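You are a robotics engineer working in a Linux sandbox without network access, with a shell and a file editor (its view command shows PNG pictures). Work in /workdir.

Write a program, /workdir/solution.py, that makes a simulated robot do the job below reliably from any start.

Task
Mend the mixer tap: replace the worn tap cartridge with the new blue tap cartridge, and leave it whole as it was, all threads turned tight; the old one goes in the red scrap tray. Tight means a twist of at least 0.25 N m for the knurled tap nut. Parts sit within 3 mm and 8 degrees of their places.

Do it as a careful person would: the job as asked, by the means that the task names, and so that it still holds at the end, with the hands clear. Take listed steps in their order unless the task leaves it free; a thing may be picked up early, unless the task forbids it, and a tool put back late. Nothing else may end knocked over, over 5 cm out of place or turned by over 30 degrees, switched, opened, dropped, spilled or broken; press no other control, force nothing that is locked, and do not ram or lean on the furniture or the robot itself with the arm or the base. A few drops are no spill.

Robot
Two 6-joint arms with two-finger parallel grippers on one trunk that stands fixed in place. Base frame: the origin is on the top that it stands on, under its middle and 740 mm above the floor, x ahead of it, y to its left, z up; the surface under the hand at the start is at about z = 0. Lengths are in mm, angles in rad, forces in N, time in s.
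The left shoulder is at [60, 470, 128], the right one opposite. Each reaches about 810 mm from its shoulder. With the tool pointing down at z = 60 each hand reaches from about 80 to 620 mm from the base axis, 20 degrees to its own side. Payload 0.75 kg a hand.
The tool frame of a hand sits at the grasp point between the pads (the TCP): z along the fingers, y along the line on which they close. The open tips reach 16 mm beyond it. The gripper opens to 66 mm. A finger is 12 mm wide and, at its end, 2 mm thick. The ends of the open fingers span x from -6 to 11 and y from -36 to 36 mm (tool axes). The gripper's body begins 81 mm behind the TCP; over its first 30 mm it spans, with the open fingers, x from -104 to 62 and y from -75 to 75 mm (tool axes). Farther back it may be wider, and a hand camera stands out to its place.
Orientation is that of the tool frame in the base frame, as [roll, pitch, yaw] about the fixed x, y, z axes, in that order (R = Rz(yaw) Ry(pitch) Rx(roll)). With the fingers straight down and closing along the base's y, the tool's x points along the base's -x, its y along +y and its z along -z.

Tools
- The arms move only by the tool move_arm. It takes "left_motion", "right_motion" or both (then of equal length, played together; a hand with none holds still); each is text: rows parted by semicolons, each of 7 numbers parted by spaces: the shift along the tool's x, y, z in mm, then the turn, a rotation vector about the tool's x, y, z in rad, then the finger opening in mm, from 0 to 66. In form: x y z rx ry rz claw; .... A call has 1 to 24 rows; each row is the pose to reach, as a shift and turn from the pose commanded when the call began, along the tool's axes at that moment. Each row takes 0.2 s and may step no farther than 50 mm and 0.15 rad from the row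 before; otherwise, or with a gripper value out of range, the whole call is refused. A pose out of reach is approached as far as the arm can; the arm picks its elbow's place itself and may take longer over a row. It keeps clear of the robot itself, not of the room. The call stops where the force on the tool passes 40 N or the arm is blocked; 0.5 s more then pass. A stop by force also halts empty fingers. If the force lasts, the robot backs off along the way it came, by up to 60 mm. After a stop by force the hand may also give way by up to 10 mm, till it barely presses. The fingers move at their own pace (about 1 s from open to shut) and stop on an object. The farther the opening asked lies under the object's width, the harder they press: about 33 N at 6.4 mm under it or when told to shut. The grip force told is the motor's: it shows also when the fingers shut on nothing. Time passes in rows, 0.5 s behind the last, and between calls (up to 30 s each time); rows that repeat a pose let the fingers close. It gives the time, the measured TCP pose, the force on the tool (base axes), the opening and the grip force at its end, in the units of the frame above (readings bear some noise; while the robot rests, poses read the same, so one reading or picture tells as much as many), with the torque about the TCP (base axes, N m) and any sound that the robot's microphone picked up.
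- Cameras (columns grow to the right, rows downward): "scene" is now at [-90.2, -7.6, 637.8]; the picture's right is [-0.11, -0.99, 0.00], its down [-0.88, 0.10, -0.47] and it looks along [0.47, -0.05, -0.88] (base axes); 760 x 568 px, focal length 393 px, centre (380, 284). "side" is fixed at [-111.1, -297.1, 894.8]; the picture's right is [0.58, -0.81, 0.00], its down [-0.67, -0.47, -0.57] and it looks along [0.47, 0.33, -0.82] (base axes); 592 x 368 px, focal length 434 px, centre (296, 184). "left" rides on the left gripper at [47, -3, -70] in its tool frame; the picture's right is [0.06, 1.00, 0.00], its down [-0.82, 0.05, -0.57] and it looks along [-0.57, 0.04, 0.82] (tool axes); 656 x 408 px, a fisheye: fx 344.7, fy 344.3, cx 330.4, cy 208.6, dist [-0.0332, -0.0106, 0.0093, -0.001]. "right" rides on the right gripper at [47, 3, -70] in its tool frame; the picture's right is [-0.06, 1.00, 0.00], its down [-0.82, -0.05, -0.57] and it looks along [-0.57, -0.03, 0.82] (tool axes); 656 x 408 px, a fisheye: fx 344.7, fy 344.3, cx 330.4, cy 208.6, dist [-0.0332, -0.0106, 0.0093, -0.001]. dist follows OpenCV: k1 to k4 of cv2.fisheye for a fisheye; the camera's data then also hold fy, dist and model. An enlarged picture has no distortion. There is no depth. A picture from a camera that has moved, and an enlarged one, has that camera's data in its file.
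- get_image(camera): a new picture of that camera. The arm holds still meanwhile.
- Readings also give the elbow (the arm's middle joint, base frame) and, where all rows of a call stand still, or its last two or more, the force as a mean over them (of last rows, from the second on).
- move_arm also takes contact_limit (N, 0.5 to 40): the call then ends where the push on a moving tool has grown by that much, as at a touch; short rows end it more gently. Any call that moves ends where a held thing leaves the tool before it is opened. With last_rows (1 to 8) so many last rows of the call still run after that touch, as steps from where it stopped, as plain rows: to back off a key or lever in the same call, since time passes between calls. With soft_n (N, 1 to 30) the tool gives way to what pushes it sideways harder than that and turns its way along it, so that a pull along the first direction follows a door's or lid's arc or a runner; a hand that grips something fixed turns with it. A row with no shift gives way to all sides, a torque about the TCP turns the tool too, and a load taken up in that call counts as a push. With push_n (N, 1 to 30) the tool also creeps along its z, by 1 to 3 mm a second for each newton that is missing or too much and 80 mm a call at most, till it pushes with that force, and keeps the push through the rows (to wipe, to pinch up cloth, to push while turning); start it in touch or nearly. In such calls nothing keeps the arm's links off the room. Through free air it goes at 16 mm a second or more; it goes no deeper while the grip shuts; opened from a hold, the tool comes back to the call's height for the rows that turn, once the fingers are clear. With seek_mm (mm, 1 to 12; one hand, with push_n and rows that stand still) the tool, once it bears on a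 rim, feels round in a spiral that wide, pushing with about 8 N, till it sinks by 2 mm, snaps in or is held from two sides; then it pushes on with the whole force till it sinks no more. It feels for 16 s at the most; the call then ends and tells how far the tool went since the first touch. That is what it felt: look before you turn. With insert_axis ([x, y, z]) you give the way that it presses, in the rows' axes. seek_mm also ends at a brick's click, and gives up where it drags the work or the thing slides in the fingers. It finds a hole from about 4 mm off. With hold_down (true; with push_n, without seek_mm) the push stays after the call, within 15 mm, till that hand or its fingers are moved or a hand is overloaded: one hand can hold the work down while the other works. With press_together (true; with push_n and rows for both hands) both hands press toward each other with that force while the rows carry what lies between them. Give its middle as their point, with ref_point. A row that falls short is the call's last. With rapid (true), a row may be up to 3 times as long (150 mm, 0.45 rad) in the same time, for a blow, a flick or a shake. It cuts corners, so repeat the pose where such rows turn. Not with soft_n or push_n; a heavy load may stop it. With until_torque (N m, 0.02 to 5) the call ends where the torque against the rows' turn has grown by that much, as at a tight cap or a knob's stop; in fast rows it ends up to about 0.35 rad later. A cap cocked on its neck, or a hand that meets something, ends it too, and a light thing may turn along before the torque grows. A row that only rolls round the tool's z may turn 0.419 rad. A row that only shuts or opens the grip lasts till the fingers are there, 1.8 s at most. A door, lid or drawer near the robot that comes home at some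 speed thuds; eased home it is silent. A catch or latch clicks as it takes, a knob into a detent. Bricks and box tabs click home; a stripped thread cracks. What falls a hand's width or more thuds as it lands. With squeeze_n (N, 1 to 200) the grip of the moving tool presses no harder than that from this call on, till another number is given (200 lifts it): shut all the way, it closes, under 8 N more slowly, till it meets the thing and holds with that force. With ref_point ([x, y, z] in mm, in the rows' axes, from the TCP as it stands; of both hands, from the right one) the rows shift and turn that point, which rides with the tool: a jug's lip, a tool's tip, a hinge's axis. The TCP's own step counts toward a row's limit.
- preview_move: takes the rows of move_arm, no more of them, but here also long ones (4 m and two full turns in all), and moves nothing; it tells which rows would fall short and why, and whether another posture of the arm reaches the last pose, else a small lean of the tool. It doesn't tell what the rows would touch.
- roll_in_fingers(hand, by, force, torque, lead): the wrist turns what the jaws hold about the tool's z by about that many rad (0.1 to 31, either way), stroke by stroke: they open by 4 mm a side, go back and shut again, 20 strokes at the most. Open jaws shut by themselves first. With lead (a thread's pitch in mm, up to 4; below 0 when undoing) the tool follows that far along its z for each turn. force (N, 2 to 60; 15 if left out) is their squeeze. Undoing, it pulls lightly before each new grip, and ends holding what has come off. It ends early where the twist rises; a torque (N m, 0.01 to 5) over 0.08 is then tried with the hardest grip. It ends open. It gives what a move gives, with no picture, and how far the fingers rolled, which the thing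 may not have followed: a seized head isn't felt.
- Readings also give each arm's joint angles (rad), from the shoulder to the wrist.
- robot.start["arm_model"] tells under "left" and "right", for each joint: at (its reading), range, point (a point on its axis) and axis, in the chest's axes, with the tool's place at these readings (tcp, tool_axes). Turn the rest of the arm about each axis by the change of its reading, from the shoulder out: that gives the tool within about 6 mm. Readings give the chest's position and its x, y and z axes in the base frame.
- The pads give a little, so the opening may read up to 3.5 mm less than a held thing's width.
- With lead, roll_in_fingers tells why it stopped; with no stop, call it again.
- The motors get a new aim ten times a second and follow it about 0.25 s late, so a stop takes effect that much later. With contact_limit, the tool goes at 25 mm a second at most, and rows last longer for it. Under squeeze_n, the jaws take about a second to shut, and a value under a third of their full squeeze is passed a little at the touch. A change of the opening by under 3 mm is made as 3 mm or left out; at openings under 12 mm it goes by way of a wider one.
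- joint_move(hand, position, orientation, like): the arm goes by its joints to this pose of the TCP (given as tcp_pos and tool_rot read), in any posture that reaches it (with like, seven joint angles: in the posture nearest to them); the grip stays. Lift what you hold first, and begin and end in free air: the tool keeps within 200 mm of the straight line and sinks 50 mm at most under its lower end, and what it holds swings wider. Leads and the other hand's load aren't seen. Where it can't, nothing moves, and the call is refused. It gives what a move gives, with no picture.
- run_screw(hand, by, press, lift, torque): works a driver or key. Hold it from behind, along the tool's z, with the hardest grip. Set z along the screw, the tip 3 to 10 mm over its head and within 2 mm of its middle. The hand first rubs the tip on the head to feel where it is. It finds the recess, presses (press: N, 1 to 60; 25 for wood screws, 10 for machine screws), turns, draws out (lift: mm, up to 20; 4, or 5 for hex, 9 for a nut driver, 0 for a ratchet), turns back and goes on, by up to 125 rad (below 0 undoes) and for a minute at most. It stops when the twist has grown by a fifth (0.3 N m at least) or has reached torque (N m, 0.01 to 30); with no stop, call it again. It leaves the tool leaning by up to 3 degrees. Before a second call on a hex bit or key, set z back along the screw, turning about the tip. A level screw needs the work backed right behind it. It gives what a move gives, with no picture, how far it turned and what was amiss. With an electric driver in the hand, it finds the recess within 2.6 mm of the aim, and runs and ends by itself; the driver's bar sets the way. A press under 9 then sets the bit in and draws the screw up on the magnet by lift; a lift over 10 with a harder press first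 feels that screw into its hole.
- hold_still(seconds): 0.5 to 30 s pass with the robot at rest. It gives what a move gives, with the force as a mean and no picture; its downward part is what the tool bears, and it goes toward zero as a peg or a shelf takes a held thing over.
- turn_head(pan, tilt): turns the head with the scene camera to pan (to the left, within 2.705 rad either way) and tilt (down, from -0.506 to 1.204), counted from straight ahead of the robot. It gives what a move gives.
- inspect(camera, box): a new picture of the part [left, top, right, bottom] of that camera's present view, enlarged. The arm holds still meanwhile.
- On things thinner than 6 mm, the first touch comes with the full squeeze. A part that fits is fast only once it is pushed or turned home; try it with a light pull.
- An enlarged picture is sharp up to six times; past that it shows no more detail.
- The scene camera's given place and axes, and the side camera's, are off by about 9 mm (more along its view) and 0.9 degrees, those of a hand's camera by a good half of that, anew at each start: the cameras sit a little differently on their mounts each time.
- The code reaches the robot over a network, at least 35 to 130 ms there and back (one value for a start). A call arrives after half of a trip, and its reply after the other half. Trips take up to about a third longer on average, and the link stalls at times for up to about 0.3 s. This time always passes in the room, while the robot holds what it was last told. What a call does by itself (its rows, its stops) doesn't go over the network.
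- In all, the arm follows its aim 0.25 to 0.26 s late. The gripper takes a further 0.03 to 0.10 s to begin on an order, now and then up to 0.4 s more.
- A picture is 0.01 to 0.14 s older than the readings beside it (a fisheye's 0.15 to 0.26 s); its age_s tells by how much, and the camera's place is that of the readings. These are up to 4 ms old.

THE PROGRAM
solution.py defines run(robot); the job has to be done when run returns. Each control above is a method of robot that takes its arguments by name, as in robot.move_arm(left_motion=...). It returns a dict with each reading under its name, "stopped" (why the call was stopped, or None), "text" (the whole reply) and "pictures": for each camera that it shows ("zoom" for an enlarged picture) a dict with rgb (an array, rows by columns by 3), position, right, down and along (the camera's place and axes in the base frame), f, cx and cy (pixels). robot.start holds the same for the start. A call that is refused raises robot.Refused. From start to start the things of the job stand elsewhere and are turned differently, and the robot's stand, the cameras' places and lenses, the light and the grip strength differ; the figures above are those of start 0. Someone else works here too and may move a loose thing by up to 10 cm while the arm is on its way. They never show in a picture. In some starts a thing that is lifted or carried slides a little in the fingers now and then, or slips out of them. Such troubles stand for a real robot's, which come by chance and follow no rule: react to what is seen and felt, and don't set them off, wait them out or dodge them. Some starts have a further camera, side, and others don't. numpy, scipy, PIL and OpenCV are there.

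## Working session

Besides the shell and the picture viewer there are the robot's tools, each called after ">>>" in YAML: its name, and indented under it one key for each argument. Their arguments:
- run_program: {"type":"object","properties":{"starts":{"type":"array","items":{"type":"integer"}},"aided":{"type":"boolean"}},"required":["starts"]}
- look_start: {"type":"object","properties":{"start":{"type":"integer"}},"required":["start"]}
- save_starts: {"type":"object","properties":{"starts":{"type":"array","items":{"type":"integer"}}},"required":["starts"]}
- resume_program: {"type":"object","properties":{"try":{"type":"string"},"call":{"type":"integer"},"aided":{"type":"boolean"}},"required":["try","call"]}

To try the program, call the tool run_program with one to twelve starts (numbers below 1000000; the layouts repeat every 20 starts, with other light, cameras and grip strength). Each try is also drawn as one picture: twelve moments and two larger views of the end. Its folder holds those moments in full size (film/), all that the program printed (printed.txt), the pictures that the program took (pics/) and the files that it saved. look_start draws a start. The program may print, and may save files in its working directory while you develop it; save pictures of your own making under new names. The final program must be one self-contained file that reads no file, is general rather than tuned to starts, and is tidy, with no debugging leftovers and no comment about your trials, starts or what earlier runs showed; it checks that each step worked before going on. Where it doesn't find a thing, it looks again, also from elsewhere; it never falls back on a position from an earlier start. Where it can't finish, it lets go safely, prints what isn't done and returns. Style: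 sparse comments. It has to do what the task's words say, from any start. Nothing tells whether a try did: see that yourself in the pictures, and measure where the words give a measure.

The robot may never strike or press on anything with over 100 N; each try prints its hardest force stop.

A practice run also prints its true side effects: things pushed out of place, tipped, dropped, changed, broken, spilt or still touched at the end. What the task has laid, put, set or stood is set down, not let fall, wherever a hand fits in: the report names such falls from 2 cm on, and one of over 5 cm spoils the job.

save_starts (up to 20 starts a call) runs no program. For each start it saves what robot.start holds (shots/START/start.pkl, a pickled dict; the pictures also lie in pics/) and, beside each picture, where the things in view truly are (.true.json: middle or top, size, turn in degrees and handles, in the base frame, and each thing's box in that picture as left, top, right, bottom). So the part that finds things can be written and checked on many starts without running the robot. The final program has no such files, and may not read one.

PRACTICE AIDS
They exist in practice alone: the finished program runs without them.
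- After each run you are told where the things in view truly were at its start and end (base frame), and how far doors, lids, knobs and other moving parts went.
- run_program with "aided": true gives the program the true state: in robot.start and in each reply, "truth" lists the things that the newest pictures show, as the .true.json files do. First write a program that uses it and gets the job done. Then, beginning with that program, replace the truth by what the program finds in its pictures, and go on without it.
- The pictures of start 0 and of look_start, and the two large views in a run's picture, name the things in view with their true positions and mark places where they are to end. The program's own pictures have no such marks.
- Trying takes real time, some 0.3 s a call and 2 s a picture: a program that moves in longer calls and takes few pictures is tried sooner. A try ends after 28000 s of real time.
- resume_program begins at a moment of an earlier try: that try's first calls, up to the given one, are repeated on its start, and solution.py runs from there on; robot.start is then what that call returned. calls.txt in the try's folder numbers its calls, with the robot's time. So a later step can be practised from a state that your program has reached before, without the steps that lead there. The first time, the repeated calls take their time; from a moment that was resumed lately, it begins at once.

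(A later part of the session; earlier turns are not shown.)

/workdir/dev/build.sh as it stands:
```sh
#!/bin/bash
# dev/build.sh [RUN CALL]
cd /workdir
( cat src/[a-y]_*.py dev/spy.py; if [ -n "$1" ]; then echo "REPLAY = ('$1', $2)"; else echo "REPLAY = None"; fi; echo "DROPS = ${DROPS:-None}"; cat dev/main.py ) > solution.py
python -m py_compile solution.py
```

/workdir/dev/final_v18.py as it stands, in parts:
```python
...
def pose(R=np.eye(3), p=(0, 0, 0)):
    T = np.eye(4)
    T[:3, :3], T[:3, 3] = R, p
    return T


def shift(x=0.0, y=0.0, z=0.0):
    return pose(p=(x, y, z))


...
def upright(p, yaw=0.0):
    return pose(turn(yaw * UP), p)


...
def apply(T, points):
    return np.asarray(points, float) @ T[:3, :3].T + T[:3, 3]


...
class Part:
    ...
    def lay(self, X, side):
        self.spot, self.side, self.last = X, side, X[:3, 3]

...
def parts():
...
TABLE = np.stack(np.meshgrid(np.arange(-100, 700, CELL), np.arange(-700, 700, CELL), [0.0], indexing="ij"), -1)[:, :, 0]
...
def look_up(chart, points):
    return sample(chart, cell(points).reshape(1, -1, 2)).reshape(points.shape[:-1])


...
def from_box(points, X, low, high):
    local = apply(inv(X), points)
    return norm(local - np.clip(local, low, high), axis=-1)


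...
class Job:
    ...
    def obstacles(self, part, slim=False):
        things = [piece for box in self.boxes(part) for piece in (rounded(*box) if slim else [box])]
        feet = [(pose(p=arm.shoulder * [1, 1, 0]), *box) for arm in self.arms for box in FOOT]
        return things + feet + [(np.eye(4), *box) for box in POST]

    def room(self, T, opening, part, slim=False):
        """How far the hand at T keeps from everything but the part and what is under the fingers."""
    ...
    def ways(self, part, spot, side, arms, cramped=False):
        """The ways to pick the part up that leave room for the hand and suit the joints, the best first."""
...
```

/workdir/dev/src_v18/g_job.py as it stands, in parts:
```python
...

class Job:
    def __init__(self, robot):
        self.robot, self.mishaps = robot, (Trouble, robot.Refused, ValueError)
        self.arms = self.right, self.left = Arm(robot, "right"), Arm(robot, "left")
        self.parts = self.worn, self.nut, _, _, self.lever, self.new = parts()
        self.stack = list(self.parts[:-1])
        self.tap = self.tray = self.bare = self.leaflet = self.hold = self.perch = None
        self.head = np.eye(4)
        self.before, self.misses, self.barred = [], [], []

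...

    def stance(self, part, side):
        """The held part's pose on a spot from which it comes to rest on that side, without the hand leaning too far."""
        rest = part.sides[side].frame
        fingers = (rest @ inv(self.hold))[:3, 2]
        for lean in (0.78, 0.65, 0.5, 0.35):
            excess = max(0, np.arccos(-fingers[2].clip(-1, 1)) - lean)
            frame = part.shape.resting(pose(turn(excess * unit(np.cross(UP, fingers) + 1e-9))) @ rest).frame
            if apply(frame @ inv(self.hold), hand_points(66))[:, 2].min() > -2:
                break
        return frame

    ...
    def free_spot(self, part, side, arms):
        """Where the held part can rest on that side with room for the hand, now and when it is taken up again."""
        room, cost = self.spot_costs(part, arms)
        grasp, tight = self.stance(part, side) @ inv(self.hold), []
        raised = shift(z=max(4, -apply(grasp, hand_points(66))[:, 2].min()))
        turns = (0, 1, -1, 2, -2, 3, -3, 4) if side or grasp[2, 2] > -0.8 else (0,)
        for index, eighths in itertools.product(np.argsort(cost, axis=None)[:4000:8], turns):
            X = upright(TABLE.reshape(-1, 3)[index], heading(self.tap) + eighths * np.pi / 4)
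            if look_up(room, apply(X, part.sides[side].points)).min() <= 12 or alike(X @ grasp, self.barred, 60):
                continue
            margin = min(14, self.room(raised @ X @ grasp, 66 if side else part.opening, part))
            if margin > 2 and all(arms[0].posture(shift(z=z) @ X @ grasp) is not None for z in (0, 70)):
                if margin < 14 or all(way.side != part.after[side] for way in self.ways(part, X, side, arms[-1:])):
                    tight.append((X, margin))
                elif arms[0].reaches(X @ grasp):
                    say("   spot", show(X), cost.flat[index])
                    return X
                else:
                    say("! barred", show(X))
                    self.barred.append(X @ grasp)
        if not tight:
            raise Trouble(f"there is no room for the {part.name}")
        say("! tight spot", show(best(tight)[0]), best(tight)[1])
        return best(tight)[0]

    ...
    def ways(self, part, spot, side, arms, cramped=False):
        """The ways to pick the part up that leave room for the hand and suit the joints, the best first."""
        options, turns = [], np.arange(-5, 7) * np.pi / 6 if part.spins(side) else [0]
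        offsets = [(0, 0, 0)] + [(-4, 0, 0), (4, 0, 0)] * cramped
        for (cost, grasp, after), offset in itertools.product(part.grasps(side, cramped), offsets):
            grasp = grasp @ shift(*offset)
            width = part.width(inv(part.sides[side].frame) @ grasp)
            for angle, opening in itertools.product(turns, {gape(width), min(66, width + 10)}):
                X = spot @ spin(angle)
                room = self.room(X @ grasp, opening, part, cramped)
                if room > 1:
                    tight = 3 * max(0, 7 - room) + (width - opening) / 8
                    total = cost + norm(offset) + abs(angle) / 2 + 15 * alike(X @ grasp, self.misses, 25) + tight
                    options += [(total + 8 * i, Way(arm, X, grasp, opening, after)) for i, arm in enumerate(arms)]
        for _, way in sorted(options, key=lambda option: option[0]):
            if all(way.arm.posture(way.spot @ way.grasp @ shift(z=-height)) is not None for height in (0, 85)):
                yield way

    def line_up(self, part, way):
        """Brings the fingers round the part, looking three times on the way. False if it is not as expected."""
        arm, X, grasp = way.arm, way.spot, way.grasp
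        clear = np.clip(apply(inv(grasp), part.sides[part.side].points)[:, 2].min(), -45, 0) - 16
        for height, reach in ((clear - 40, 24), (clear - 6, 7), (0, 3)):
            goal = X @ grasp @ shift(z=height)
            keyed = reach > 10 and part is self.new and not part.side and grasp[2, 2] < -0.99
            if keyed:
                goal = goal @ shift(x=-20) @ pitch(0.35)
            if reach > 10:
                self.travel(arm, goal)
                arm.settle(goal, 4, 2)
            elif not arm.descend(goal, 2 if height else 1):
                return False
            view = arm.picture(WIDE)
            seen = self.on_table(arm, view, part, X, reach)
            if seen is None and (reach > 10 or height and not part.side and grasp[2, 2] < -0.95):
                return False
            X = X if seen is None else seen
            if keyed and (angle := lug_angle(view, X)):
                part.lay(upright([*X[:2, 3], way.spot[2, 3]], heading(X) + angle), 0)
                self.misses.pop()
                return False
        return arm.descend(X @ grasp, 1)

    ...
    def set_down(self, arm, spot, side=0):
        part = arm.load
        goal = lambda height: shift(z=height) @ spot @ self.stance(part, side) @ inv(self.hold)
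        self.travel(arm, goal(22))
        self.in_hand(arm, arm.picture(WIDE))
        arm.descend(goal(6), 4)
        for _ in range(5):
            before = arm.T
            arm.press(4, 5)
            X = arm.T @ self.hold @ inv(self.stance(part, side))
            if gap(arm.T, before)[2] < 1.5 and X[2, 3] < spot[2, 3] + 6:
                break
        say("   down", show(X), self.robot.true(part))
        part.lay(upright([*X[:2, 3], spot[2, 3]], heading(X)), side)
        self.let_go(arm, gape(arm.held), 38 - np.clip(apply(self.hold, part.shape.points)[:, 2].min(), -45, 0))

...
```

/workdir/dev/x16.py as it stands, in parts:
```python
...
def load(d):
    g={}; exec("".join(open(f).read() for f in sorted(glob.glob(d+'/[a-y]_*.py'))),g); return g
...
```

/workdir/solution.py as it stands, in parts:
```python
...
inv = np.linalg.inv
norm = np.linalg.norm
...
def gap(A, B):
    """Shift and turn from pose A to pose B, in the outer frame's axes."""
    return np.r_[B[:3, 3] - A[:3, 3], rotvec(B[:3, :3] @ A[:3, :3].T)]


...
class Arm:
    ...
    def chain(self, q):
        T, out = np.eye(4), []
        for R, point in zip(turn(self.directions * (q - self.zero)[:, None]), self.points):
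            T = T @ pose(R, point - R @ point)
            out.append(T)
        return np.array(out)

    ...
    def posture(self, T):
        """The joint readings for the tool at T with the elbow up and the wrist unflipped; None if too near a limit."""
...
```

```bash
cd /workdir && cat > dev/lane.py <<'E'
import pickle, sys, time
exec(open('/workdir/dev/final_v18.py').read())
class Fake:
    Refused = RuntimeError
    start = pickle.load(open('/workdir/shots/5/start.pkl','rb'))
def make(tap):
    J = Job(Fake()); J.tap = upright([*tap,0]); J.tray = J.tap @ shift(-30,330,0)
    J.leaflet = from_box(TABLE, upright([465,-139,0], -0.14), np.array([-25,-190,0]), np.array([60,190,265])).astype(np.float32)
    return J
def lane(J, w, part, slim):
    return min(J.room(w.spot @ w.grasp @ shift(z=-b), w.opening, part, slim) for b in (30, 60, 90))
if __name__ == '__main__':
    rng = np.random.default_rng(int(sys.argv[1]))
    if sys.argv[1] == '0':
        J = make((200,-100)); J.stack=[J.new]
        T = pose(Rotation.from_euler('xyz',[-3.128,-0.749,-1.784]).as_matrix(), [195.2,-278.3,88.8])
        print('515', [round(J.room(T@shift(z=b), 63, J.nut, s),1) for s in (False,True) for b in (-10,0,20,40,80)])
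    t0=time.time(); n=0
    while time.time()-t0 < 200:
        J = make([(200,-100),(250,-50),(250,-150)][rng.integers(3)])
        worn,nut,ring,dome,lever,new = J.parts
        o = J.tap[:3,3]
        for p,xy in ((ring,(26,-217)),(dome,(-130,-65)),(lever,(-120,-140)),(nut,(0,-145))): p.lay(upright(o+[*xy,0]),0)
        part = J.parts[rng.integers(6)]
        J.stack = {worn:[],new:[],nut:[new],ring:[new,nut],dome:[new,nut,ring],lever:[new,nut,ring,dome]}[part]
        for p in J.stack: p.spot=None
        side = rng.integers(len(part.sides)) if rng.random()<0.4 else 1
        a, r = rng.uniform(0,2*np.pi), rng.uniform(95,280)
        X = upright(o+[r*np.cos(a), r*np.sin(a), 0], rng.uniform(0,6.3))
        P = apply(X, part.sides[side].points)
        if min(from_box(P,*b).min() for b in J.obstacles(part))<2 or look_up(J.leaflet,P).min()<5 or X[0,3]<40: continue
        first=None; good=None; slimgood=None
        for c in (False,True):
            for w in J.ways(part,X,side,J.arms,c):
                if first is None: first=(c,w.side!=side or side==0,round(lane(J,w,part,False),1),round(lane(J,w,part,True),1))
                if lane(J,w,part,c)>1: good=(c,w.side!=side or side==0); break
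            if good: break
        print(part.name.split()[-1], side, np.round(X[:2,3]-o[:2]), first, good, 'BLOCKED' if first and first[3]<=1 else 'envelope' if first and first[2]<=1 else '', 'LOST' if first and not good else '', 'NONE' if not first else '', flush=True)
E
(python dev/lane.py 0 > /tmp/l0.txt & python dev/lane.py 1 > /tmp/l1.txt; wait); head -1 /tmp/l0.txt; cat /tmp/l0.txt /tmp/l1.txt > /tmp/l.txt; wc -l /tmp/l.txt; for k in BLOCKED envelope LOST NONE; do echo $k $(grep -c $k /tmp/l.txt); done; grep "BLOCKED\|LOST" /tmp/l.txt | head -60
```

```text
515 [np.float64(0.0), np.float64(0.0), np.float64(0.0), np.float64(0.0), np.float64(15.2), np.float64(0.0), np.float64(0.0), np.float64(0.0), np.float64(0.0), np.float64(17.3)]
953 /tmp/l.txt
BLOCKED 91
envelope 102
LOST 10
NONE 29
nut 1 [-88. 143.] (True, True, np.float64(0.0), np.float64(0.0)) (True, False) BLOCKED  
lever 1 [129.  -9.] (True, False, np.float64(0.0), np.float64(0.0)) None BLOCKED LOST 
cartridge 1 [-114.  105.] (False, np.False_, np.float64(0.0), np.float64(0.0)) (False, np.False_) BLOCKED  
nut 1 [-65. 228.] (False, True, np.float64(0.0), np.float64(0.0)) (False, False) BLOCKED  
nut 1 [ -4. 108.] (False, False, np.float32(0.0), np.float32(0.0)) (False, False) BLOCKED  
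ring 1 [220. -59.] (False, False, np.float64(0.0), np.float64(0.0)) (True, False) BLOCKED  
nut 1 [ -44. -124.] (False, True, np.float32(0.0), np.float32(0.0)) (False, True) BLOCKED  
nut 1 [ 123. -183.] (True, np.True_, np.float64(0.0), np.float64(0.0)) (True, np.True_) BLOCKED  
cartridge 1 [ 42. 109.] (False, True, np.float64(0.0), np.float64(0.0)) (False, True) BLOCKED  
ring 1 [-189.   93.] (True, np.False_, np.float64(0.0), np.float64(0.0)) (True, np.False_) BLOCKED  
nut 1 [   1. -146.] (False, True, np.float32(0.0), np.float32(0.0)) (False, False) BLOCKED  
lever 1 [-194. -144.] (False, True, np.float64(0.0), np.float64(0.0)) (False, False) BLOCKED  
nut 1 [106. -20.] (False, True, np.float32(0.0), np.float32(0.0)) (True, True) BLOCKED  
lever 1 [171. -24.] (False, False, np.float64(0.0), np.float64(0.0)) (False, False) BLOCKED  
ring 1 [  4. 238.] (False, np.True_, np.float64(0.0), np.float64(0.0)) (False, np.True_) BLOCKED  
lever 1 [117.  93.] (False, True, np.float32(0.0), np.float32(0.0)) (False, False) BLOCKED  
ring 1 [145. -49.] (True, False, np.float64(0.0), np.float64(0.0)) (True, False) BLOCKED  
cartridge 1 [ 47. 171.] (False, np.True_, np.float64(0.0), np.float64(0.0)) (False, np.True_) BLOCKED  
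cartridge 1 [143. -96.] (True, False, np.float64(0.0), np.float64(0.0)) (True, False) BLOCKED  
lever 1 [122. -42.] (True, False, np.float64(0.0), np.float64(0.0)) (True, False) BLOCKED  
lever 1 [ -27. -155.] (False, True, np.float32(0.6), np.float32(0.4)) (False, False) BLOCKED  
ring 0 [173.  -4.] (True, np.True_, np.float64(0.0), np.float64(0.0)) None BLOCKED LOST 
dome 1 [ -25. -197.] (False, np.True_, np.float32(0.0), np.float32(0.0)) (False, np.False_) BLOCKED  
cartridge 0 [199. -80.] (False, np.True_, np.float64(1.3), np.float64(0.5)) (False, np.True_) BLOCKED  
nut 2 [-142.   25.] (True, np.False_, np.float64(0.0), np.float64(0.0)) None BLOCKED LOST 
nut 1 [ 188. -125.] (True, True, np.float64(0.0), np.float64(0.0)) (True, True) BLOCKED  
cartridge 1 [100. -31.] (False, True, np.float32(0.0), np.float32(0.0)) (False, False) BLOCKED  
dome 1 [ -24. -176.] (False, np.True_, np.float32(0.0), np.float32(0.0)) (False, np.False_) BLOCKED  
lever 0 [-99.  19.] (True, np.True_, np.float64(0.0), np.float64(0.0)) None BLOCKED LOST 
lever 4 [ 47. 149.] (False, np.True_, np.float64(0.0), np.float64(0.0)) (False, np.True_) BLOCKED  
dome 1 [123. -46.] (True, np.False_, np.float64(0.0), np.float64(0.0)) None BLOCKED LOST 
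ring 1 [ 110. -117.] (True, False, np.float64(0.0), np.float64(0.0)) (True, False) BLOCKED  
nut 1 [-19. 184.] (False, True, np.float32(0.0), np.float32(0.0)) (False, True) BLOCKED  
lever 1 [-119. -179.] (False, True, np.float64(0.0), np.float64(0.0)) (False, False) BLOCKED  
lever 1 [ 27. 141.] (False, True, np.float32(0.0), np.float32(0.0)) (False, False) BLOCKED  
ring 1 [ 76. 214.] (False, True, np.float32(0.0), np.float32(0.0)) (False, False) BLOCKED  
cartridge 1 [ 85. 215.] (False, np.True_, np.float32(0.0), np.float32(0.0)) (False, np.False_) BLOCKED  
nut 1 [-106.  211.] (False, True, np.float64(0.0), np.float64(0.0)) (False, False) BLOCKED  
lever 4 [  -6. -159.] (False, np.True_, np.float32(0.0), np.float32(0.0)) (False, np.True_) BLOCKED  
dome 1 [ 19. 124.] (False, True, np.float32(0.0), np.float32(0.0)) (False, False) BLOCKED  
lever 1 [-136.  -29.] (False, True, np.float64(0.0), np.float64(0.0)) (False, False) BLOCKED  
ring 1 [160. -41.] (False, False, np.float64(0.0), np.float64(0.0)) (False, False) BLOCKED  
lever 1 [ -42. -139.] (False, True, np.float32(0.0), np.float32(0.0)) (False, False) BLOCKED  
ring 1 [ 123. -194.] (False, False, np.float64(0.0), np.float64(0.0)) (True, True) BLOCKED  
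dome 1 [ 28. 116.] (False, True, np.float64(0.0), np.float64(0.0)) (False, True) BLOCKED  
nut 1 [ -1. 109.] (True, True, np.float32(0.0), np.float32(0.0)) (True, True) BLOCKED  
dome 1 [ -0. 169.] (False, True, np.float32(0.0), np.float32(0.0)) (False, False) BLOCKED  
cartridge 1 [-62. 149.] (False, True, np.float64(0.0), np.float64(0.0)) (False, False) BLOCKED  
ring 1 [  55. -119.] (False, False, np.float32(0.0), np.float32(0.0)) (True, False) BLOCKED  
dome 1 [-145.  104.] (False, False, np.float64(0.0), np.float64(0.0)) (False, False) BLOCKED  
cartridge 1 [104. -63.] (False, np.False_, np.float64(0.0), np.float64(0.0)) (True, np.False_) BLOCKED  
nut 1 [150.  -1.] (True, np.False_, np.float64(0.0), np.float64(0.0)) None BLOCKED LOST 
ring 1 [   5. -104.] (False, np.True_, np.float32(0.0), np.float32(0.0)) (True, np.False_) BLOCKED  
nut 1 [ 44. 137.] (False, np.True_, np.float32(0.0), np.float32(0.0)) (False, np.False_) BLOCKED  
dome 1 [  32. -128.] (False, True, np.float32(0.0), np.float32(0.0)) (False, False) BLOCKED  
cartridge 1 [ 18. 131.] (False, np.True_, np.float64(0.0), np.float64(0.0)) (False, np.False_) BLOCKED  
dome 1 [121.  20.] (True, False, np.float64(0.0), np.float64(0.0)) (True, False) BLOCKED  
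dome 1 [ 35. 145.] (False, np.True_, np.float64(0.0), np.float64(0.0)) (False, np.False_) BLOCKED  
cartridge 1 [ 44. 103.] (False, True, np.float32(0.0), np.float32(0.1)) (False, False) BLOCKED  
ring 1 [  9. 105.] (False, np.False_, np.float64(0.0), np.float64(0.0)) (True, np.True_) BLOCKED  
```

```bash
cd /workdir && python - <<'E'
import re
p='src/g_job.py'; s=open(p).read()
def rep(a,b):
    global s
    assert s.count(a)==1,(s.count(a),a)
    s=s.replace(a,b)
rep('''class Job:
''','''def standoff(shape, grasp):
    """How far the hand backs away from the grasp until its fingertips are clear of the shape."""
    return 16 - np.clip(apply(inv(grasp), shape.points)[:, 2].min(), -45, 0)


class Job:
''')
rep('''    def stance(self, part, side):''','''    def lane(self, T, back, opening, part, slim=False):
        """The least room from T back along the fingers, which is the way the hand comes and goes."""
        return min(self.room(T @ shift(z=-d), opening, part, slim) for d in np.linspace(0, back, 4))

    def stance(self, part, side):''')
rep('''        turns = (0, 1, -1, 2, -2, 3, -3, 4) if side''','''        back = standoff(part.shape, inv(self.hold)) + 22
        turns = (0, 1, -1, 2, -2, 3, -3, 4) if side''')
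rep('''self.room(raised @ X @ grasp, 66 if side else part.opening, part))''','''self.lane(raised @ X @ grasp, back, 66 if side else part.opening, part))''')
rep('''            if all(way.arm.posture(way.spot @ way.grasp @ shift(z=-height)) is not None for height in (0, 85)):
                yield way
''','''            T, back = way.spot @ way.grasp, standoff(part.sides[side], way.grasp) + 40
            if self.lane(T, back, way.opening, part, cramped) > 1:
                if all(way.arm.posture(T @ shift(z=-height)) is not None for height in (0, 85)):
                    yield way
''')
rep('''        clear = np.clip(apply(inv(grasp), part.sides[part.side].points)[:, 2].min(), -45, 0) - 16
''','''        clear = -standoff(part.sides[part.side], grasp)
''')
rep('''38 - np.clip(apply(self.hold, part.shape.points)[:, 2].min(), -45, 0))''','''standoff(part.shape, inv(self.hold)) + 22)''')
open(p,'w').write(s)
E
python dev/final.py && diff dev/final_v18.py solution.py; cp solution.py dev/final_v19.py; rm -rf dev/src_v19; cp -r src dev/src_v19; cp dev/final_v18.py solution.py
cat > dev/lane2.py <<'E'
import pickle, sys, time
src=open('/workdir/dev/lane.py').read().split("if __name__")[0].replace('final_v18','final_v19')
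exec(src)
rng = np.random.default_rng(int(sys.argv[1]))
class V:
    pass
def from_above(view, colour, z=0.0):
    on = (TABLE[...,0]>-40)&(TABLE[...,0]<560)&(abs(TABLE[...,1])<560)
    return on.astype(np.float32)*(colour=='mat')
t0=time.time()
while time.time()-t0 < 150:
    J = make([(200,-100),(250,-50),(250,-150)][rng.integers(3)])
    J.scene=lambda: None; J.bare=from_above(None,'mat')>0.5
    for a in J.arms: a.reaches=lambda T: True
    worn,nut,ring,dome,lever,new = J.parts
    o = J.tap[:3,3]
    for p,xy in ((ring,(26,-217)),(dome,(-130,-65)),(lever,(-120,-140)),(nut,(0,-145))): p.lay(upright(o+[*xy,0]),0)
    part = J.parts[rng.integers(6)]
    J.stack = {worn:[],new:[],nut:[new],ring:[new,nut],dome:[new,nut,ring],lever:[new,nut,ring,dome]}[part]
    for p in J.stack: p.spot=None
    side = rng.integers(len(part.sides)) if rng.random()<0.4 else 1
    a, r = rng.uniform(0,2*np.pi), rng.uniform(95,280)
    X = upright(o+[r*np.cos(a), r*np.sin(a), 0], rng.uniform(0,6.3))
    P = apply(X, part.sides[side].points)
    if min(from_box(P,*b).min() for b in J.obstacles(part))<2 or look_up(J.leaflet,P).min()<5 or X[0,3]<40: continue
    t1=time.time(); hist=[]; res='LOOP'; X0=X
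    for k in range(7):
        w = next(itertools.chain(*(J.ways(part,X,side,J.arms,c) for c in (False,True))), None)
        if w is None: res='NOWAY' if k==0 else 'STUCK'; break
        J.hold = inv(inv(part.sides[side].frame) @ w.grasp); part.spot=None
        askew = gap(np.eye(4), part.grasp @ J.hold); hist.append((w.arm.side[0],side))
        if w.arm is J.right and not side and norm(askew[:3])<18 and norm(askew[3:])<0.2: res='OK'; break
        try: X = J.free_spot(part, w.side, (w.arm, w.arm if w.side else J.right)); side=w.side
        except Trouble: res='NOROOM'; break
    print(res, part.name.split()[-1], np.round(X0[:2,3]-o[:2]), hist, round(time.time()-t1,1), flush=True)
E
(python dev/lane2.py 0 > /tmp/l0.txt & python dev/lane2.py 1 > /tmp/l1.txt; wait); cat /tmp/l0.txt /tmp/l1.txt > /tmp/l.txt; awk '{print $1}' /tmp/l.txt | sort | uniq -c; grep -v "^OK" /tmp/l.txt | head -30; awk '{print $NF}' /tmp/l.txt | sort -n | tail -5
```

```text
1630 lines
915a916,920
> def standoff(shape, grasp):
>     """How far the hand backs away from the grasp until its fingertips are clear of the shape."""
>     return 16 - np.clip(apply(inv(grasp), shape.points)[:, 2].min(), -45, 0)
> 
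> 
1174a1180,1183
>     def lane(self, T, back, opening, part, slim=False):
>         """The least room from T back along the fingers, which is the way the hand comes and goes."""
>         return min(self.room(T @ shift(z=-d), opening, part, slim) for d in np.linspace(0, back, 4))
> 
1209a1219
>         back = standoff(part.shape, inv(self.hold)) + 22
1215c1225
<             margin = min(14, self.room(raised @ X @ grasp, 66 if side else part.opening, part))
---
>             margin = min(14, self.lane(raised @ X @ grasp, back, 66 if side else part.opening, part))
1289,1290c1299,1302
<             if all(way.arm.posture(way.spot @ way.grasp @ shift(z=-height)) is not None for height in (0, 85)):
<                 yield way
---
>             T, back = way.spot @ way.grasp, standoff(part.sides[side], way.grasp) + 40
>             if self.lane(T, back, way.opening, part, cramped) > 1:
>                 if all(way.arm.posture(T @ shift(z=-height)) is not None for height in (0, 85)):
>                     yield way
1295c1307
<         clear = np.clip(apply(inv(grasp), part.sides[part.side].points)[:, 2].min(), -45, 0) - 16
---
>         clear = -standoff(part.sides[part.side], grasp)
1345c1357
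<         self.let_go(arm, gape(arm.held), 38 - np.clip(apply(self.hold, part.shape.points)[:, 2].min(), -45, 0))
---
>         self.let_go(arm, gape(arm.held), standoff(part.shape, inv(self.hold)) + 22)
      6 NOWAY
    112 OK
NOWAY lever [235. 147.] [] 0.8
NOWAY lever [129.  -9.] [] 0.6
NOWAY nut [114. -18.] [] 0.7
NOWAY ring [154. -65.] [] 0.6
NOWAY ring [175.  15.] [] 0.6
NOWAY lever [124.  20.] [] 0.6
12.9
16.2
16.6
19.7
39.9
```

```bash
cd /workdir && for p in 060 061 062 063 064 065 066 067 068 069 070; do f=$(ls -d runs/${p}_* | head -1); echo $p $(ls -d runs/${p}_* | wc -l) $(grep "^DROPS" $f/solution.py); done; DROPS='{"all": 0.22, "nut": 0.5, "cartridge": 0.3, "tip": 0.6}' dev/build.sh && grep "^DROPS" solution.py
```

```text
060 1 DROPS = None
061 1 DROPS = None
062 1 DROPS = None
063 8 DROPS = {"all":0,"lever":1,"cartridge":0.4,"over":1}
064 12
065 4 DROPS = None
066 1
067 6 DROPS = dict(body=1,all=-1)
068 1
069 1
070 12 DROPS = None
DROPS = {"all": 0.22, "nut": 0.5, "cartridge": 0.3, "tip": 0.6}
```

>>> run_program:
  starts: [540,541,542,543,544,545,546,547,548,549,550,555]

```text
start 540: the program ran to its end; ended at 726 s after 330 calls; force stops 0; side effects: none; picture: runs/081_start540/film.png
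truly, at the start (base frame, mm): blue tap cartridge middle [213.0, -172.0, 40.0], turned -172.0 degrees; chrome dome middle [350.0, -150.0, 131.0], turned -90.0 degrees; mixer lever middle [315.0, -150.0, 178.0], turned -90.0 degrees; red scrap tray top [320.0, 180.0, 4.0], turned -90.0 degrees; red scrap tray middle [320.0, 180.0, 13.0], turned -90.0 degrees; mixer tap leaflet middle [592.0, -28.0, 133.0], turned -107.0 degrees
truly, at the end (base frame, mm): blue tap cartridge middle [213.0, -172.0, 40.0], turned -172.0 degrees; knurled tap nut middle [350.0, -150.0, 130.0], turned -90.0 degrees; hot limit ring middle [350.0, -150.0, 148.0], turned -90.0 degrees; chrome dome middle [718.0, 443.0, 28.0], turned 137.0 degrees; mixer lever middle [257.0, -308.0, 7.0], turned -90.0 degrees; worn tap cartridge middle [348.0, -150.0, 140.0], turned -90.0 degrees; red scrap tray top [320.0, 180.0, 4.0], turned -90.0 degrees; red scrap tray middle [320.0, 180.0, 13.0], turned -90.0 degrees
Stopped: the dome is out of reach. Not done: take off the dome; take off the ring; take off the nut; put the worn cartridge in the tray; fit the blue cartridge; fit the nut; fit the ring; fit the dome; fit the lever
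calls 330

start 541: the program ran to its end; ended at 889 s after 725 calls; force stops 0; side effects: none; picture: runs/081_start541/film.png
truly, at the start (base frame, mm): blue tap cartridge middle [260.0, -246.0, 40.0], turned 42.0 degrees; chrome dome middle [300.0, -100.0, 131.0], turned -90.0 degrees; mixer lever middle [265.0, -100.0, 178.0], turned -90.0 degrees; red scrap tray top [270.0, 230.0, 4.0], turned -90.0 degrees; mixer tap leaflet middle [497.0, 7.0, 133.0], turned -94.0 degrees; red scrap tray middle [270.0, 230.0, 13.0], turned -90.0 degrees
truly, at the end (base frame, mm): blue tap cartridge middle [298.0, -100.0, 140.0], turned -89.0 degrees; chrome dome middle [300.0, -101.0, 131.0], turned -90.0 degrees; mixer lever middle [266.0, -100.0, 178.0], turned -90.0 degrees; worn tap cartridge middle [261.0, 232.0, 44.0], turned 89.0 degrees; red scrap tray top [270.0, 230.0, 4.0], turned -90.0 degrees; red scrap tray middle [270.0, 230.0, 13.0], turned -90.0 degrees
The tap is mended and the worn cartridge is in the tray.
calls 723

start 542: the program ran to its end; ended at 875 s after 677 calls; force stops 0; side effects: none; picture: runs/081_start542/film.png
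truly, at the start (base frame, mm): blue tap cartridge middle [174.0, -222.0, 40.0], turned 169.0 degrees; chrome dome middle [200.0, -100.0, 131.0], turned -90.0 degrees; mixer lever middle [165.0, -100.0, 178.0], turned -90.0 degrees; red scrap tray top [170.0, 230.0, 4.0], turned -90.0 degrees; mixer tap leaflet middle [433.0, -46.0, 133.0], turned -93.0 degrees; red scrap tray middle [170.0, 230.0, 13.0], turned -90.0 degrees
truly, at the end (base frame, mm): blue tap cartridge middle [198.0, -100.0, 140.0], turned -89.0 degrees; chrome dome middle [200.0, -99.0, 131.0], turned -152.0 degrees; mixer lever middle [166.0, -100.0, 178.0], turned -91.0 degrees; worn tap cartridge middle [155.0, 237.0, 44.0], turned -90.0 degrees; red scrap tray top [170.0, 230.0, 4.0], turned -90.0 degrees; red scrap tray middle [170.0, 230.0, 13.0], turned -90.0 degrees; mixer tap leaflet middle [433.0, -46.0, 133.0], turned -93.0 degrees
The tap is mended and the worn cartridge is in the tray.
calls 676

start 543: the program ran to its end; ended at 632 s after 505 calls; force stops 0; side effects: none; picture: runs/081_start543/film.png
truly, at the start (base frame, mm): blue tap cartridge middle [104.0, -254.0, 40.0], turned -64.0 degrees; chrome dome middle [250.0, -50.0, 131.0], turned -90.0 degrees; mixer lever middle [216.0, -50.0, 178.0], turned -90.0 degrees; red scrap tray top [220.0, 280.0, 4.0], turned -90.0 degrees; mixer tap leaflet middle [471.0, -128.0, 133.0], turned -103.0 degrees; red scrap tray middle [220.0, 280.0, 13.0], turned -90.0 degrees
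truly, at the end (base frame, mm): blue tap cartridge middle [248.0, -49.0, 140.0], turned -89.0 degrees; chrome dome middle [250.0, -50.0, 131.0], turned -89.0 degrees; mixer lever middle [216.0, -50.0, 178.0], turned -90.0 degrees; worn tap cartridge middle [199.0, 275.0, 22.0], turned -86.0 degrees; red scrap tray top [220.0, 280.0, 4.0], turned -90.0 degrees; red scrap tray middle [220.0, 280.0, 13.0], turned -90.0 degrees; mixer tap leaflet middle [471.0, -128.0, 133.0], turned -103.0 degrees
The tap is mended and the worn cartridge is in the tray.
calls 505

start 544: the program ran to its end; ended at 1337 s after 660 calls; force stops 0; side effects: none; picture: runs/081_start544/film.png
truly, at the start (base frame, mm): blue tap cartridge middle [119.0, -328.0, 40.0], turned -171.0 degrees; chrome dome middle [250.0, -50.0, 131.0], turned -90.0 degrees; mixer lever middle [215.0, -50.0, 178.0], turned -90.0 degrees; red scrap tray top [220.0, 280.0, 4.0], turned -90.0 degrees; mixer tap leaflet middle [470.0, 3.0, 133.0], turned -88.0 degrees; red scrap tray middle [220.0, 280.0, 13.0], turned -90.0 degrees
truly, at the end (base frame, mm): blue tap cartridge middle [248.0, -50.0, 140.0], turned -90.0 degrees; hot limit ring middle [251.0, -49.0, 148.0], turned -90.0 degrees; chrome dome middle [250.0, -49.0, 131.0], turned -91.0 degrees; mixer lever middle [277.0, -146.0, 15.0], turned -3.0 degrees; worn tap cartridge middle [205.0, 286.0, 44.0], turned -90.0 degrees; red scrap tray top [220.0, 280.0, 4.0], turned -90.0 degrees; red scrap tray middle [220.0, 280.0, 13.0], turned -90.0 degrees
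Stopped: the lever is out of reach. Not done: fit the lever
calls 659

start 545: the program ran to its end; ended at 802 s after 654 calls; force stops 0; side effects: none; picture: runs/081_start545/film.png
truly, at the start (base frame, mm): blue tap cartridge middle [127.0, -115.0, 40.0], turned 137.0 degrees; chrome dome middle [250.0, -150.0, 131.0], turned -90.0 degrees; mixer lever middle [216.0, -150.0, 178.0], turned -90.0 degrees; red scrap tray top [220.0, 180.0, 4.0], turned -90.0 degrees; mixer tap leaflet middle [474.0, -280.0, 133.0], turned -100.0 degrees; red scrap tray middle [220.0, 180.0, 13.0], turned -90.0 degrees
truly, at the end (base frame, mm): blue tap cartridge middle [248.0, -150.0, 140.0], turned -89.0 degrees; chrome dome middle [249.0, -149.0, 131.0], turned -94.0 degrees; mixer lever middle [216.0, -150.0, 178.0], turned -89.0 degrees; worn tap cartridge middle [218.0, 188.0, 44.0], turned 87.0 degrees; red scrap tray top [220.0, 180.0, 4.0], turned -90.0 degrees; mixer tap leaflet middle [474.0, -280.0, 133.0], turned -100.0 degrees; red scrap tray middle [220.0, 180.0, 13.0], turned -90.0 degrees
The tap is mended and the worn cartridge is in the tray.
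calls 652

start 546: the program ran to its end; ended at 891 s after 691 calls; force stops 0; side effects: none; picture: runs/081_start546/film.png
truly, at the start (base frame, mm): blue tap cartridge middle [178.0, -224.0, 40.0], turned -26.0 degrees; chrome dome middle [200.0, -100.0, 131.0], turned -90.0 degrees; mixer lever middle [165.0, -100.0, 178.0], turned -90.0 degrees; red scrap tray top [170.0, 230.0, 4.0], turned -90.0 degrees; mixer tap leaflet middle [428.0, -59.0, 133.0], turned -83.0 degrees; red scrap tray middle [170.0, 230.0, 13.0], turned -90.0 degrees
truly, at the end (base frame, mm): blue tap cartridge middle [198.0, -100.0, 140.0], turned -90.0 degrees; chrome dome middle [200.0, -100.0, 131.0], turned -90.0 degrees; mixer lever middle [165.0, -100.0, 178.0], turned -90.0 degrees; worn tap cartridge middle [156.0, 247.0, 44.0], turned -91.0 degrees; red scrap tray top [170.0, 230.0, 4.0], turned -90.0 degrees; red scrap tray middle [170.0, 230.0, 13.0], turned -90.0 degrees; mixer tap leaflet middle [428.0, -59.0, 133.0], turned -83.0 degrees
The tap is mended and the worn cartridge is in the tray.
calls 689

start 547: the program ran to its end; ended at 2058 s after 1136 calls; force stops 0; side effects: none; picture: runs/081_start547/film.png
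truly, at the start (base frame, mm): blue tap cartridge middle [55.0, -275.0, 40.0], turned -77.0 degrees; chrome dome middle [200.0, -100.0, 131.0], turned -90.0 degrees; mixer lever middle [166.0, -100.0, 178.0], turned -90.0 degrees; red scrap tray top [170.0, 230.0, 4.0], turned -90.0 degrees; red scrap tray middle [170.0, 230.0, 13.0], turned -90.0 degrees
truly, at the end (base frame, mm): blue tap cartridge middle [198.0, -100.0, 140.0], turned -90.0 degrees; chrome dome middle [200.0, -100.0, 131.0], turned -99.0 degrees; mixer lever middle [166.0, -100.0, 178.0], turned -90.0 degrees; worn tap cartridge middle [156.0, 233.0, 44.0], turned 0.0 degrees; red scrap tray top [170.0, 230.0, 4.0], turned -90.0 degrees; red scrap tray middle [170.0, 230.0, 13.0], turned -90.0 degrees
The tap is mended and the worn cartridge is in the tray.
calls 1135

start 548: the program ran to its end; ended at 772 s after 663 calls; force stops 0; side effects: none; picture: runs/081_start548/film.png
truly, at the start (base frame, mm): blue tap cartridge middle [232.0, -306.0, 40.0], turned -105.0 degrees; chrome dome middle [250.0, -50.0, 131.0], turned -90.0 degrees; mixer lever middle [216.0, -50.0, 178.0], turned -90.0 degrees; red scrap tray top [220.0, 280.0, 4.0], turned -90.0 degrees; mixer tap leaflet middle [511.0, -173.0, 133.0], turned -95.0 degrees; red scrap tray middle [220.0, 280.0, 13.0], turned -90.0 degrees
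truly, at the end (base frame, mm): blue tap cartridge middle [248.0, -49.0, 140.0], turned -90.0 degrees; chrome dome middle [250.0, -51.0, 131.0], turned -90.0 degrees; mixer lever middle [216.0, -50.0, 178.0], turned -90.0 degrees; worn tap cartridge middle [205.0, 290.0, 44.0], turned -90.0 degrees; red scrap tray top [220.0, 280.0, 4.0], turned -90.0 degrees; red scrap tray middle [220.0, 280.0, 13.0], turned -90.0 degrees; mixer tap leaflet middle [511.0, -173.0, 133.0], turned -95.0 degrees
The tap is mended and the worn cartridge is in the tray.
calls 661

start 549: the program ran to its end; ended at 1198 s after 543 calls; force stops 0; side effects: none; picture: runs/081_start549/film.png
truly, at the start (base frame, mm): blue tap cartridge middle [240.0, -188.0, 40.0], turned 80.0 degrees; chrome dome middle [250.0, -50.0, 131.0], turned -90.0 degrees; mixer lever middle [216.0, -50.0, 178.0], turned -90.0 degrees; red scrap tray top [220.0, 280.0, 4.0], turned -90.0 degrees; mixer tap leaflet middle [496.0, 47.0, 133.0], turned -109.0 degrees; red scrap tray middle [220.0, 280.0, 13.0], turned -90.0 degrees
truly, at the end (base frame, mm): blue tap cartridge middle [240.0, -188.0, 40.0], turned 80.0 degrees; knurled tap nut middle [345.0, -277.0, 14.0], turned -153.0 degrees; hot limit ring middle [172.0, -227.0, 5.0], turned -90.0 degrees; chrome dome middle [250.0, -279.0, 31.0], turned -90.0 degrees; mixer lever middle [94.0, -166.0, 7.0], turned -91.0 degrees; worn tap cartridge middle [265.0, -67.0, 144.0], turned -118.0 degrees; red scrap tray top [220.0, 280.0, 4.0], turned -90.0 degrees; red scrap tray middle [220.0, 280.0, 13.0], turned -90.0 degrees
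Stopped: the worn cartridge was not found. Not done: put the worn cartridge in the tray; fit the blue cartridge; fit the nut; fit the ring; fit the dome; fit the lever
calls 543

start 550: the program ran to its end; ended at 716 s after 607 calls; force stops 0; side effects: none; picture: runs/081_start550/film.png
truly, at the start (base frame, mm): blue tap cartridge middle [117.0, -248.0, 40.0], turned 154.0 degrees; chrome dome middle [200.0, -100.0, 131.0], turned -90.0 degrees; mixer lever middle [166.0, -100.0, 178.0], turned -90.0 degrees; red scrap tray top [170.0, 230.0, 4.0], turned -90.0 degrees; mixer tap leaflet middle [422.0, -60.0, 133.0], turned -100.0 degrees; red scrap tray middle [170.0, 230.0, 13.0], turned -90.0 degrees
truly, at the end (base frame, mm): blue tap cartridge middle [198.0, -100.0, 140.0], turned -89.0 degrees; chrome dome middle [200.0, -100.0, 131.0], turned -90.0 degrees; mixer lever middle [166.0, -100.0, 178.0], turned -90.0 degrees; worn tap cartridge middle [153.0, 232.0, 44.0], turned -90.0 degrees; red scrap tray top [170.0, 230.0, 4.0], turned -90.0 degrees; red scrap tray middle [170.0, 230.0, 13.0], turned -90.0 degrees; mixer tap leaflet middle [422.0, -60.0, 133.0], turned -100.0 degrees
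The tap is mended and the worn cartridge is in the tray.
calls 606

start 555: the program ran to its end; ended at 667 s after 558 calls; force stops 0; side effects: none; picture: runs/081_start555/film.png
truly, at the start (base frame, mm): blue tap cartridge middle [188.0, -230.0, 40.0], turned 60.0 degrees; chrome dome middle [200.0, -100.0, 131.0], turned -90.0 degrees; mixer lever middle [166.0, -100.0, 178.0], turned -90.0 degrees; red scrap tray top [170.0, 230.0, 4.0], turned -90.0 degrees; mixer tap leaflet middle [466.0, -139.0, 133.0], turned -98.0 degrees; red scrap tray middle [170.0, 230.0, 13.0], turned -90.0 degrees
truly, at the end (base frame, mm): blue tap cartridge middle [198.0, -100.0, 140.0], turned -90.0 degrees; chrome dome middle [200.0, -99.0, 131.0], turned -90.0 degrees; mixer lever middle [166.0, -100.0, 178.0], turned -90.0 degrees; worn tap cartridge middle [156.0, 250.0, 44.0], turned -178.0 degrees; red scrap tray top [170.0, 230.0, 4.0], turned -90.0 degrees; red scrap tray middle [170.0, 230.0, 13.0], turned -90.0 degrees; mixer tap leaflet middle [466.0, -139.0, 133.0], turned -98.0 degrees
The tap is mended and the worn cartridge is in the tray.
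calls 557
```

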